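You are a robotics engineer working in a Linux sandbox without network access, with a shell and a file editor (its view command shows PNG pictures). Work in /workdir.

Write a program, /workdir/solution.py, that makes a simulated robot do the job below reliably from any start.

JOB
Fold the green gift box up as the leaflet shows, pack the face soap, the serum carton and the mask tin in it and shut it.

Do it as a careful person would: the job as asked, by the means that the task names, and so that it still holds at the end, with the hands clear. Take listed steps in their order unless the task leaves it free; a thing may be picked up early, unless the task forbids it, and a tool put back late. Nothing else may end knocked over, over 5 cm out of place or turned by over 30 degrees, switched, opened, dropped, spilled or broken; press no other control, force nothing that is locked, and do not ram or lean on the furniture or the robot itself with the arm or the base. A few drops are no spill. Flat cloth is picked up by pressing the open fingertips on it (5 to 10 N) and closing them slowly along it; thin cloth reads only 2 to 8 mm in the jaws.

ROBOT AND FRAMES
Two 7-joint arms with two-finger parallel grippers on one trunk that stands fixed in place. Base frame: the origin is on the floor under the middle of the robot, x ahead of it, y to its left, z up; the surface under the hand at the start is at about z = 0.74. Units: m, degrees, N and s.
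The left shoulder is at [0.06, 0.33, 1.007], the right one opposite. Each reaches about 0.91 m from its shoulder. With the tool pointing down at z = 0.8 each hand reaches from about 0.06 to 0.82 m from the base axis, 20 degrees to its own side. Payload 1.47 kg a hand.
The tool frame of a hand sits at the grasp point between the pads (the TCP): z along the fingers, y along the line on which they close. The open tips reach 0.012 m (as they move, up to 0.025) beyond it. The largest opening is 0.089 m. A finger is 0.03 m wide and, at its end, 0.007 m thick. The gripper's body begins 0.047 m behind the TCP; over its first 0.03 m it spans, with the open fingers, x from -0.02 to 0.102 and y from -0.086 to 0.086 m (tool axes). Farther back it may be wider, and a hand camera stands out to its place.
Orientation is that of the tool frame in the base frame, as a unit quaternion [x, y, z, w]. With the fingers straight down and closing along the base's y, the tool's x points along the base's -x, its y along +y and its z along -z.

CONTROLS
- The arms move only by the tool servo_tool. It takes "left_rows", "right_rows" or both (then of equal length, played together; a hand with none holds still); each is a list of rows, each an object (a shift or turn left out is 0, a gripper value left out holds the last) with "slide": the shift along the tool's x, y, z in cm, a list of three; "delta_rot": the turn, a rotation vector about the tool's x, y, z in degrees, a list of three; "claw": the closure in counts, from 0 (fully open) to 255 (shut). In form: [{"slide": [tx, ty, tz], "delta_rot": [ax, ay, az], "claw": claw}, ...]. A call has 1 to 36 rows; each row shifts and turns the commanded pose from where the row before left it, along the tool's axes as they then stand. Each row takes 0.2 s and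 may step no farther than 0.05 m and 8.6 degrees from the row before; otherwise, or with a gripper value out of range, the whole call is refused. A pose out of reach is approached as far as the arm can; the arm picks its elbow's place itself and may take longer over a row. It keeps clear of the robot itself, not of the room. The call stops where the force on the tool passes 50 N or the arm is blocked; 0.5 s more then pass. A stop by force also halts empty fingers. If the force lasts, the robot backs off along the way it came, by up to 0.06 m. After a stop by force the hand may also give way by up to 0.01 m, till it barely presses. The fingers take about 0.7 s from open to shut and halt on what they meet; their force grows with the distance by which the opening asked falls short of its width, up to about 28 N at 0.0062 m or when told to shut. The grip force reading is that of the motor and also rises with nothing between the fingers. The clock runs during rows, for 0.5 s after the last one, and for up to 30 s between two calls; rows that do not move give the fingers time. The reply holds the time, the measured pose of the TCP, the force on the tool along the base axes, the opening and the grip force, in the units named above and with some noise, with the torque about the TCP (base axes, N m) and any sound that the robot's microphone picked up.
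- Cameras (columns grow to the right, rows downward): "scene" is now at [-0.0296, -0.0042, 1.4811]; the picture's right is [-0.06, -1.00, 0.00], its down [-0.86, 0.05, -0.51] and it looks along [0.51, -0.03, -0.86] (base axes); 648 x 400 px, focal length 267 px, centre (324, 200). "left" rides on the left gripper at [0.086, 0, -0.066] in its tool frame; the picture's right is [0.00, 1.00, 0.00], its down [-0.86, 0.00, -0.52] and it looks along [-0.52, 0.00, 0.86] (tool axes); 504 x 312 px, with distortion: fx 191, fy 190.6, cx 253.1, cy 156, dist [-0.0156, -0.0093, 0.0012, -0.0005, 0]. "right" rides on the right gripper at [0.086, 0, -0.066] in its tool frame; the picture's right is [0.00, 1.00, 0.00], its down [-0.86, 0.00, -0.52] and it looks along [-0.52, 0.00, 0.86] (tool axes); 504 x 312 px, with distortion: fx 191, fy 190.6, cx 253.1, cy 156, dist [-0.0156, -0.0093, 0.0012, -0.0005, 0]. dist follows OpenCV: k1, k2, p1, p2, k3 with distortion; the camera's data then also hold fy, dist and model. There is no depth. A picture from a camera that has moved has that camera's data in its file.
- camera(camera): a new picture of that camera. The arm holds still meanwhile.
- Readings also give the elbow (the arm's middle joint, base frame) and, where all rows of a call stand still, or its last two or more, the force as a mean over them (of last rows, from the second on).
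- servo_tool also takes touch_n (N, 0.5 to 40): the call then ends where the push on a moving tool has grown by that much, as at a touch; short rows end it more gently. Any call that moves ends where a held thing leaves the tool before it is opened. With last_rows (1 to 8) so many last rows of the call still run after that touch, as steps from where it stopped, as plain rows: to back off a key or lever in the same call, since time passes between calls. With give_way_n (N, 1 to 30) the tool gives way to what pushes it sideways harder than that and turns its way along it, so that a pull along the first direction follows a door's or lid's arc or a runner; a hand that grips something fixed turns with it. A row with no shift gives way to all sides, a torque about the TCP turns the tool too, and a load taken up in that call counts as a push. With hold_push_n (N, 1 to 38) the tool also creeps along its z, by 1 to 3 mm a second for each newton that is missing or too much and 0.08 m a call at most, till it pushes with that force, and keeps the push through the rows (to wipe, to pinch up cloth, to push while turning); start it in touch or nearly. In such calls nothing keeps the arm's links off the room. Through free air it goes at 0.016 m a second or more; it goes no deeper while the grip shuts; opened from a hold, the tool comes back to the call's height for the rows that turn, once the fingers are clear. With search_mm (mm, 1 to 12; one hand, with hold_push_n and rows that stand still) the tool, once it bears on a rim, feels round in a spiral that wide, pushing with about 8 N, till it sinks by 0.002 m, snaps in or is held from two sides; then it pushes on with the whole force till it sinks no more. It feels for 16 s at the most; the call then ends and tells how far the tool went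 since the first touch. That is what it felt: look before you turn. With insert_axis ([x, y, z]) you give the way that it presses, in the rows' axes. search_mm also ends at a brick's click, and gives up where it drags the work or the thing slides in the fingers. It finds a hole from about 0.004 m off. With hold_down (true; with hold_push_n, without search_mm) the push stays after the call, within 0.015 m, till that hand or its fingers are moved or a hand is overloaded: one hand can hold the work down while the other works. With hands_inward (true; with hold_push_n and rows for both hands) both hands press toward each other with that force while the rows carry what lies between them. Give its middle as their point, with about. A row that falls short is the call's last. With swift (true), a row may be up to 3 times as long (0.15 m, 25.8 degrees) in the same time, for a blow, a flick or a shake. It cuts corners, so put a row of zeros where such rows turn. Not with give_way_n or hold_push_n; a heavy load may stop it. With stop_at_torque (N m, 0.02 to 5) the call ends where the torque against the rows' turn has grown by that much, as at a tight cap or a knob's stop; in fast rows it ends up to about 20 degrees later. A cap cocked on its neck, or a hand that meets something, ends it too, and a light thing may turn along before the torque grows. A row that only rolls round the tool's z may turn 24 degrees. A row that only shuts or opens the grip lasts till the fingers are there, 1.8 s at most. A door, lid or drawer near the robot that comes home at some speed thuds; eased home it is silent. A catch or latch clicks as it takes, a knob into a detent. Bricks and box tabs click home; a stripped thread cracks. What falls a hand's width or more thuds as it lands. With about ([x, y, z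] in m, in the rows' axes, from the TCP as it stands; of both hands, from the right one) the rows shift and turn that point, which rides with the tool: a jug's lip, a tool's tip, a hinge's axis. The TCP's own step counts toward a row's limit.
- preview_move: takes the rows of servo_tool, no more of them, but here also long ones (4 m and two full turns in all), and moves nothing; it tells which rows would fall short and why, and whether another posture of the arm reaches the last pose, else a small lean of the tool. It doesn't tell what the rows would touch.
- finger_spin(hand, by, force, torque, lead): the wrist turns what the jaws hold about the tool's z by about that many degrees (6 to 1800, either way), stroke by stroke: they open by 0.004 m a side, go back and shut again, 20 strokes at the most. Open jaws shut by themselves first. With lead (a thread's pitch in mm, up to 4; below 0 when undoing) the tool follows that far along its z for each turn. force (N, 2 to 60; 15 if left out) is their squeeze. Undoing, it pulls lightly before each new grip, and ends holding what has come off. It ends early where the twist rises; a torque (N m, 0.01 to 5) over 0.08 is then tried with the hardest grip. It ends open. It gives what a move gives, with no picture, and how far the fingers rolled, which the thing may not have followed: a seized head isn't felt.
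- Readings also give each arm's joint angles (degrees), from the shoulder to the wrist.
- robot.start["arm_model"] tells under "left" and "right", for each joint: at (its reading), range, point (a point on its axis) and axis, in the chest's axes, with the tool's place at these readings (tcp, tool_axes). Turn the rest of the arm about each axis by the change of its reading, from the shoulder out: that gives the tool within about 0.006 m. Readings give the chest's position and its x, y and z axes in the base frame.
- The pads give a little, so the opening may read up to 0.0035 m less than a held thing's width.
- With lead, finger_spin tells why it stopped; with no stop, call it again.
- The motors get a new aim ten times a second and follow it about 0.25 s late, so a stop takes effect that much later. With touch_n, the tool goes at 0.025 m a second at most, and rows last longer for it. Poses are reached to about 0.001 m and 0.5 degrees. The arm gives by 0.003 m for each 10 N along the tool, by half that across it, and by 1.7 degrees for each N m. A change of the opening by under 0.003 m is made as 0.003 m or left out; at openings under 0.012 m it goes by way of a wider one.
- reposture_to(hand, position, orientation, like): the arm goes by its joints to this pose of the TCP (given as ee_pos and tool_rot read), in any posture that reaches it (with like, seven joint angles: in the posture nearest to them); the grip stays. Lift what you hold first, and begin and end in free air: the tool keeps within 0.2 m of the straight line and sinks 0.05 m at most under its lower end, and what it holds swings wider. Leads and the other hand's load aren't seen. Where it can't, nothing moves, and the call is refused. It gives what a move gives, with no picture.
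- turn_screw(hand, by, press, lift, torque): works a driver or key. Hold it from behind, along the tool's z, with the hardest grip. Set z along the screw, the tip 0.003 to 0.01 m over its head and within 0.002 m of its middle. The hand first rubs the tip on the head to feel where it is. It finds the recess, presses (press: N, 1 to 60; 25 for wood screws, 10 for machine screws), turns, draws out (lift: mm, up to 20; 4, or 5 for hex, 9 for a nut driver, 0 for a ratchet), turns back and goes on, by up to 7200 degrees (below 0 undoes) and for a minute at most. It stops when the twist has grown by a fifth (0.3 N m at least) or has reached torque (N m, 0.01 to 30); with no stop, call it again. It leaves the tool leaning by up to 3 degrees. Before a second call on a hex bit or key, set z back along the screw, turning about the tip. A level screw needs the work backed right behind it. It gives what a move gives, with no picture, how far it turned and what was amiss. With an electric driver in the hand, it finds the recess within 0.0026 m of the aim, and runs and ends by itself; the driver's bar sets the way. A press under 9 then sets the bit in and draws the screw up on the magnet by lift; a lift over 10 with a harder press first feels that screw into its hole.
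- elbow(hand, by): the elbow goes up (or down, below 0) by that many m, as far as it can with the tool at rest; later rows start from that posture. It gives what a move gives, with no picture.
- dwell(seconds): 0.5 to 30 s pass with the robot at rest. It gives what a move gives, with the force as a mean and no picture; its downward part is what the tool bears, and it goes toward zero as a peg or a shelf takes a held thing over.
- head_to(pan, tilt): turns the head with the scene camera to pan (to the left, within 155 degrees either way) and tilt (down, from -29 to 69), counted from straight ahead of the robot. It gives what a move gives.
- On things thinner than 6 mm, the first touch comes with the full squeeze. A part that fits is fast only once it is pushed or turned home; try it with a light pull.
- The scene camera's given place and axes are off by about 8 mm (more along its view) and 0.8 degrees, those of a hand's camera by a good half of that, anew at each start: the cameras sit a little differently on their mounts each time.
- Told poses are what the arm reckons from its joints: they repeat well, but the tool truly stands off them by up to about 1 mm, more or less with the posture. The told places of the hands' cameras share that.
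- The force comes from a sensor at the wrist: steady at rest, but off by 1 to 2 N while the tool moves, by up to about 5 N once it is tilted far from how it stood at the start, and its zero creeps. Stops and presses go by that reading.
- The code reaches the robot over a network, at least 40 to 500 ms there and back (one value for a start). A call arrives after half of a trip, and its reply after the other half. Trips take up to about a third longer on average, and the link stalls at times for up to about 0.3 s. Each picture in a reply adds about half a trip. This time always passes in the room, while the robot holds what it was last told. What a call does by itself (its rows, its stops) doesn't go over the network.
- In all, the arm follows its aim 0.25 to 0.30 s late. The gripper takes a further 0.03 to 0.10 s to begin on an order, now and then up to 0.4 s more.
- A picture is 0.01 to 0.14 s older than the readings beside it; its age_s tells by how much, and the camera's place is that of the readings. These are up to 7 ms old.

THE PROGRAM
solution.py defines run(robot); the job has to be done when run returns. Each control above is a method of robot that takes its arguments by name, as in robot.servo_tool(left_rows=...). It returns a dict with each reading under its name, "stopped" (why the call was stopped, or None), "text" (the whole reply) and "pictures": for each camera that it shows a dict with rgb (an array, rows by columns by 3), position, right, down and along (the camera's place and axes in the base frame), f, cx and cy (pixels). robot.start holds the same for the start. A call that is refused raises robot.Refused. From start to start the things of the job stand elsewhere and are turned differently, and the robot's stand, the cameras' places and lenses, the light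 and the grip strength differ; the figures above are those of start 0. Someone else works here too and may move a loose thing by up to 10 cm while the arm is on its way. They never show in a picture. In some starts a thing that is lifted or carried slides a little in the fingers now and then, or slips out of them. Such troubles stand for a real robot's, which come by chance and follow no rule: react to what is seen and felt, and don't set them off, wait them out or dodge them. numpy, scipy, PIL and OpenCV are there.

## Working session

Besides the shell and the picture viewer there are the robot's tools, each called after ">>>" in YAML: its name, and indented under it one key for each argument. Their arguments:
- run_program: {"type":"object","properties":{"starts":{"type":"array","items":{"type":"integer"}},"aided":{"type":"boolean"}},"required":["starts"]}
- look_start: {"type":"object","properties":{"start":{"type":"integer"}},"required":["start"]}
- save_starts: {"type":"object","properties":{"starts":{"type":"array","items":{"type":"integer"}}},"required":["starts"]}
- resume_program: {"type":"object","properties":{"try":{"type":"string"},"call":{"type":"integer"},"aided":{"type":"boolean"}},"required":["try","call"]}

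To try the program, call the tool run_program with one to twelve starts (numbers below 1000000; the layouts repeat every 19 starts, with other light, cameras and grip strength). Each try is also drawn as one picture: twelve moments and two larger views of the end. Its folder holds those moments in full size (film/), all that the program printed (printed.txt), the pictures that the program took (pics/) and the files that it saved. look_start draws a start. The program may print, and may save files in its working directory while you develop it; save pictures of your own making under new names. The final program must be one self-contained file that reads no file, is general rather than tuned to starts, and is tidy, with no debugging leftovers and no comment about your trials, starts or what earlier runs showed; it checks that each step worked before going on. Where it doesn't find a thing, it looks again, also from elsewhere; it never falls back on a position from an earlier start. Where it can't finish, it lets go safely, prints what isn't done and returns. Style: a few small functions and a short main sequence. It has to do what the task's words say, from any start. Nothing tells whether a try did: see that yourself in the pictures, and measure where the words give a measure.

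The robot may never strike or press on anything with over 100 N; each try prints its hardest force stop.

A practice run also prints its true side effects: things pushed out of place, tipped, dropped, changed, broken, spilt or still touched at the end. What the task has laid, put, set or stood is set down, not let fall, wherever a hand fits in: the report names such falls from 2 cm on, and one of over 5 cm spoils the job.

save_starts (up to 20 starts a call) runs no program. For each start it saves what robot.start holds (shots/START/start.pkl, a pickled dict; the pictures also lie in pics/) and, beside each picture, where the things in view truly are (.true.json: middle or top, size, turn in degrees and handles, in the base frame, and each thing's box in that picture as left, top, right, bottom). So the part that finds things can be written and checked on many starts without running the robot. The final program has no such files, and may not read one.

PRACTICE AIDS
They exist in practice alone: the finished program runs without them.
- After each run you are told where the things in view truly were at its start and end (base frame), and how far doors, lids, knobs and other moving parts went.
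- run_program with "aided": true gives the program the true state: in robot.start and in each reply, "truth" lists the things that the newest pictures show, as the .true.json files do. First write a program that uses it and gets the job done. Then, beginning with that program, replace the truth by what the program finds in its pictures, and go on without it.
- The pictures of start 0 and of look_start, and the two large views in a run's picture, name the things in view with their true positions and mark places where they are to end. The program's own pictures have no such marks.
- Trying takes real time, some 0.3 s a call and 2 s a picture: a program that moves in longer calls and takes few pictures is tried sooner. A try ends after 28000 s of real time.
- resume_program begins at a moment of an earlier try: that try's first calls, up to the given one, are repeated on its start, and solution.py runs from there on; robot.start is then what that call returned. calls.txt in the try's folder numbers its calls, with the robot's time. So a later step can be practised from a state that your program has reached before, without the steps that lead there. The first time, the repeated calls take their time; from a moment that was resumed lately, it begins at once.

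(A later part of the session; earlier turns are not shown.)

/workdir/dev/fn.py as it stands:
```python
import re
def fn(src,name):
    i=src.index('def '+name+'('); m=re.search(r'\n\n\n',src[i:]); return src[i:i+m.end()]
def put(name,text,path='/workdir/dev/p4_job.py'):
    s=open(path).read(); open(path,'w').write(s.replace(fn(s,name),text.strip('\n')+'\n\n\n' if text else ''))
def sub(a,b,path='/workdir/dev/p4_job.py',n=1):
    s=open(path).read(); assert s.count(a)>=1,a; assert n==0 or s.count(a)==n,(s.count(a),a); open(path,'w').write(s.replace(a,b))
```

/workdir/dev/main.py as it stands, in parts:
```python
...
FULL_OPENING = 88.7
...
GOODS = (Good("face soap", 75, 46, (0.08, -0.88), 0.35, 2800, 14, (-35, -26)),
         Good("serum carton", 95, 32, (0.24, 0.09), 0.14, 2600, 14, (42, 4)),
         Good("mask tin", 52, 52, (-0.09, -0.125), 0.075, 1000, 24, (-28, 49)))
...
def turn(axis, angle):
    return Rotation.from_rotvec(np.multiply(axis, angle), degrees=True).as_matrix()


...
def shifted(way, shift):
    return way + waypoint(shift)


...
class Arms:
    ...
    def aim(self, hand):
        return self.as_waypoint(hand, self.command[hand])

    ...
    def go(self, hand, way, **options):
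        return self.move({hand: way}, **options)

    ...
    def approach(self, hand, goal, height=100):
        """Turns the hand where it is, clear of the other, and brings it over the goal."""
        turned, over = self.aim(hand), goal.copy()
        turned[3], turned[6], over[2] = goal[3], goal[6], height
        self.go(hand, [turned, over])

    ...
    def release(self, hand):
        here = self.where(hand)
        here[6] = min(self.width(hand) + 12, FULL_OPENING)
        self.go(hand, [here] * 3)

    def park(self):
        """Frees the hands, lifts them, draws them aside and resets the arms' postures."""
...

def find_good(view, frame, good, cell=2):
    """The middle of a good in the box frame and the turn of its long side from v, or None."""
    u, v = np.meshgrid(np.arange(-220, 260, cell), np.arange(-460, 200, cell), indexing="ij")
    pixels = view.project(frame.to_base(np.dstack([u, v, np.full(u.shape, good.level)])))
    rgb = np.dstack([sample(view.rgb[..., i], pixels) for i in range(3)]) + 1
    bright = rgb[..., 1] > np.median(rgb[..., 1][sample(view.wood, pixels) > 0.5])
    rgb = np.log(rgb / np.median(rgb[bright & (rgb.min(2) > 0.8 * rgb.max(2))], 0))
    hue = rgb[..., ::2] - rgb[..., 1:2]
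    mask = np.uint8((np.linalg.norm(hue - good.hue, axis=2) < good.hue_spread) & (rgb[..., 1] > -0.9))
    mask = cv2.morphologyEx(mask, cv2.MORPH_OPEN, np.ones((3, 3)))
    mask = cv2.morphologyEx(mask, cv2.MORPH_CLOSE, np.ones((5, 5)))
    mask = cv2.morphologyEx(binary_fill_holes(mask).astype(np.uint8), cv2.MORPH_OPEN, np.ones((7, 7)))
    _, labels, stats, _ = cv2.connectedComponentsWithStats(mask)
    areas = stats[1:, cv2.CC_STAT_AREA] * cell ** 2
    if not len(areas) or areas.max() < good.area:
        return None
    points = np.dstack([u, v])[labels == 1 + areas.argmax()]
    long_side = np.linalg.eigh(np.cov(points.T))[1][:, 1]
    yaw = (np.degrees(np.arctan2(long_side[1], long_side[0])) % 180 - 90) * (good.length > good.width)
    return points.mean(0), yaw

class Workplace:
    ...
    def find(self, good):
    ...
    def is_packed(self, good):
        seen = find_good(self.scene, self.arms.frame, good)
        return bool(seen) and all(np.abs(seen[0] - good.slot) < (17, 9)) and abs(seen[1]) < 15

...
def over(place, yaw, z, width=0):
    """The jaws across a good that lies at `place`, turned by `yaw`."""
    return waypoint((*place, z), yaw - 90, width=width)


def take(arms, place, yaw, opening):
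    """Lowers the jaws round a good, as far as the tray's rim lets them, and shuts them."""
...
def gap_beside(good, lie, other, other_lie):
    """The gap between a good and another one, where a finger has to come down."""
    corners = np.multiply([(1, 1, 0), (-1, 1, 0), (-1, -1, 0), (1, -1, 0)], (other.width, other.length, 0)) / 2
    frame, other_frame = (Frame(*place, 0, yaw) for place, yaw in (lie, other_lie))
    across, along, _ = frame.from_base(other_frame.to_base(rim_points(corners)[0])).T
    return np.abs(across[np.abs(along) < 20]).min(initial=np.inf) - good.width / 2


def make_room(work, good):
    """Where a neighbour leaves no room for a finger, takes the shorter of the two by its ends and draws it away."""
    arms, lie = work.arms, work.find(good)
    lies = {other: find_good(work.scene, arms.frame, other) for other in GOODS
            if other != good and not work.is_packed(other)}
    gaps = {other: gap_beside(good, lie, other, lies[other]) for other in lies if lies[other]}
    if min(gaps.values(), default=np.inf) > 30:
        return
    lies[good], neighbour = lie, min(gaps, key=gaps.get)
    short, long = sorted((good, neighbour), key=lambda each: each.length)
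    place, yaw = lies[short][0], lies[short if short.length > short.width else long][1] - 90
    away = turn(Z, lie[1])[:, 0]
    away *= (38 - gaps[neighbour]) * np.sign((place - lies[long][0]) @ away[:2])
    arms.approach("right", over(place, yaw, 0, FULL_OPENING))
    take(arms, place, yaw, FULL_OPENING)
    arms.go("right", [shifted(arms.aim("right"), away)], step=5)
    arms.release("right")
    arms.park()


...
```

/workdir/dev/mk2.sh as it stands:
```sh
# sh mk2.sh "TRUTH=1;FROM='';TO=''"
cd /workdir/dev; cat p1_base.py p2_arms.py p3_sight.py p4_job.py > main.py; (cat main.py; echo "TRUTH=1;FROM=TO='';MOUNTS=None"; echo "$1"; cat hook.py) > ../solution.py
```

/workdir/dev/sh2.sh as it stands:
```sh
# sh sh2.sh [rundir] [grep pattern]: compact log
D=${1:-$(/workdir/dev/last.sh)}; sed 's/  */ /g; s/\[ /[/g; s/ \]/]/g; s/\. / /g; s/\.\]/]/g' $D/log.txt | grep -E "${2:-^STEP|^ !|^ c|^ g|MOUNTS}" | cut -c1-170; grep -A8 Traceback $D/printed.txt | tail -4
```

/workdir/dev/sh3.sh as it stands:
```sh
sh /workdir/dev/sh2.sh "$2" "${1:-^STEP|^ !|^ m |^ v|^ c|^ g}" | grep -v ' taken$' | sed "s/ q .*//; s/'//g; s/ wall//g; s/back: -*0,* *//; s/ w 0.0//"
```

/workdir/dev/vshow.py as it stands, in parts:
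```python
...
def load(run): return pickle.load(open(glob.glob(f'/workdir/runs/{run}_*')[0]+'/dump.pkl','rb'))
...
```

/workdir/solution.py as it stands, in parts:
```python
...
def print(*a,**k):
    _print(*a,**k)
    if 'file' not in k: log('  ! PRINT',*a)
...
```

```bash
cd /workdir; sh dev/sh3.sh '^SAB|^STEP|^ !|^ m [0-9]+ R|^ g' | awk '/^SAB/{on=1} on' | head -24 | cut -c1-120
```

```text
SABOTAGED
 g 14 serum [24.9 -224.4 -23.8] true [24.5 -221.7 15 -23.2 0]
 g 14 face [-31.4 -23.6 0.5] true [-35.2 -23.4 13 -0.2 0]
 g 14 mask [72.6 -235 -0] true [73.3 -232.8 14 -17.2 0]
 g 14 mask [72.6 -235 -0] true [73.3 -232.8 14 -17.2 0]
 m 15 R [71.7 -235 99.7] e [-0.8 0 -0.3] F [0.6 0.7 -1.1] w 88.4
 m 16 R [72.7 -234.9 72.5] e [0.2 0.1 0.5] F [0.7 0.6 -0.8] w 88.4
 m 17 R [72.7 -235.5 8.5] e [0.1 -0.5 0.5] F [0.5 0.5 -0.8] w 88.4
 m 18 R [72.4 -235 8.4] e [-0.2 -0.1 0.4] F [0.8 0.3 -0.7] w 51.6
 m 19 R [107.1 -249.8 8.8] e [1 -0.1 0.8] F [0.7 0.3 -0.8] w 51.6
 m 20 R [107.7 -249.9 9.7] e [0.6 -0 0.9] F [0.4 0.4 -0.8] w 63.6
 m 21 R [99.5 -327.2 210.7] e [0.2 0.2 0.7] F [0.8 0.4 -0.7] w 63.6
 m 23 R [99.4 -327.2 209.6] e [0.1 0.2 -0.4] F [0.6 0.4 -0.8] w 63.6
 g 24 serum [23.4 -224.1 -22.4] true [24.4 -221.6 15 -23.3 0]
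 m 25 R [93.3 -223.8 100.3] e [-0.2 0.4 0.3] F [0.7 0.4 -0.6] w 54.4
 g 26 serum [23.7 -224 -22.7] true [24.5 -221.7 15 -23.3 0]
 m 27 R [23.6 -224.2 72.1] e [-0.2 -0.2 0.1] F [0.4 0.5 -0.7] w 54.4
 m 28 R [23.9 -223.6 8.4] e [0.2 0.4 0.4] F [0.8 0.5 -0.6] w 54.4
 m 29 R [23.8 -223.4 8.1] e [0.1 0.6 0.1] F [0.6 0.4 -0.7] w 32.0
 m 30 R [42.6 3.6 72.3] e [0.4 -0.3 0.3] F [0.9 0.4 -1.2] w 32.0
 m 32 R [42.6 4.1 71.9] e [0.5 0.2 -0.1] F [0.6 0.4 -1.2] w 32.0
 m 33 R [42.7 4.4 6.4] e [0 0 0] F [0.5 -0 -0.1] w 32.0
 m 34 R [41.5 4.1 6.4] e [-1.2 -0.3 -0] F [0.7 0.4 -0.8] w 44.0
 m 35 R [99.1 -327.4 208.9] e [-1.3 -0.4 -1.1] F [0.4 0.2 -1] w 44.0
```

```bash
cd /workdir/dev; python3 - <<'E'
from fn import *
sub('''def find_good(view, frame, good, cell=2):
    """The middle of a good in the box frame and the turn of its long side from v, or None."""''','''def find_good(view, frame, good, yaw=0, cell=2):
    """The middle of a good in the box frame and its long side's turn from v (`yaw` if it is round), or None."""''','p3_sight.py')
sub('''    long_side = np.linalg.eigh(np.cov(points.T))[1][:, 1]
    yaw = (np.degrees(np.arctan2(long_side[1], long_side[0])) % 180 - 90) * (good.length > good.width)
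''','''    if good.length > good.width:
        long_side = np.linalg.eigh(np.cov(points.T))[1][:, 1]
        yaw = np.degrees(np.arctan2(long_side[1], long_side[0])) % 180 - 90
''','p3_sight.py')
put('make_room','''
def make_room(work, good):
    """Where a neighbour leaves no room for a finger, takes the shorter of the two by its ends and draws it away."""
    arms, lie = work.arms, work.find(good)
    lies = {other: find_good(work.scene, arms.frame, other, lie[1]) for other in GOODS
            if other != good and not work.is_packed(other)}
    gaps = {other: gap_beside(good, lie, other, lies[other]) for other in lies if lies[other]}
    if min(gaps.values(), default=np.inf) > 30:
        return
    lies[good], neighbour = lie, min(gaps, key=gaps.get)
    short, long = sorted((good, neighbour), key=lambda each: each.length)
    (place, yaw), away = lies[short], turn(Z, lie[1])[:, 0]
    away *= (38 - gaps[neighbour]) * np.sign((place - lies[long][0]) @ away[:2])
    arms.approach("right", over(place, yaw - 90, 0, FULL_OPENING))
    take(arms, place, yaw - 90, FULL_OPENING)
    arms.go("right", [shifted(arms.aim("right"), away)], step=5)
    arms.release("right")
    arms.park()
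''')
E
sh mk2.sh ""; cp main.py ../solution.py; python3 -m pyflakes main.py 2>&1 | head; awk 'length>120' main.py | wc -l
cat > /tmp/gaps.py <<'E'
import sys,glob,json,numpy as np
sys.path.insert(0,'/workdir/dev')
from main import *
for s in range(19):
    f=glob.glob(f'/workdir/shots/{s}/**/*scene*.true.json',recursive=True)[0]
    d=json.load(open(f)); d=d if isinstance(d,list) else d.get('things',d)
    T={t['name']:t for t in d}
    try: L={g:(np.array(T[g.name]['centre'][:2])*1000,T[g.name]['yaw']%180-90) for g in GOODS}
    except KeyError: print(s,'-'); continue
    print(s,[round(L[g][1]) for g in GOODS[:2]],[int(min(999,gap_beside(g,L[g],o,L[o] if o.length>o.width else (L[o][0],L[g][1])))) for g,o in ((GOODS[0],GOODS[1]),(GOODS[0],GOODS[2]),(GOODS[1],GOODS[2]))],end=' | ')
E
python3 /tmp/gaps.py
```

```text
python3.13: No module named pyflakes
0
0 [12, 1] [44, 120, 42] | 1 [-11, -22] [43, 119, 42] | 2 [-6, -17] [43, 119, 42] | 3 [18, 7] [43, 119, 42] | 4 [16, 5] [44, 120, 42] | 5 [-5, -16] [43, 120, 43] | 6 [-1, -12] [44, 120, 42] | 7 [-1, -12] [43, 120, 43] | 8 [0, -11] [44, 120, 42] | 9 [7, -4] [43, 119, 42] | 10 [8, -3] [43, 120, 42] | 11 [9, -2] [44, 120, 42] | 12 [12, 1] [43, 119, 43] | 13 [1, -10] [43, 119, 43] | 14 [-5, -16] [44, 120, 42] | 15 [1, -10] [44, 120, 42] | 16 [0, -11] [43, 120, 43] | 17 [21, 10] [43, 119, 42] | 18 [8, -3] [44, 120, 42] | 
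```

```bash
cd /workdir/dev; cp main.py okD_main.py; for p in p1_base p2_arms p3_sight p4_job; do cp $p.py okD_$p.py; done; cmp main.py ../solution.py && echo same
```

```text
same
```

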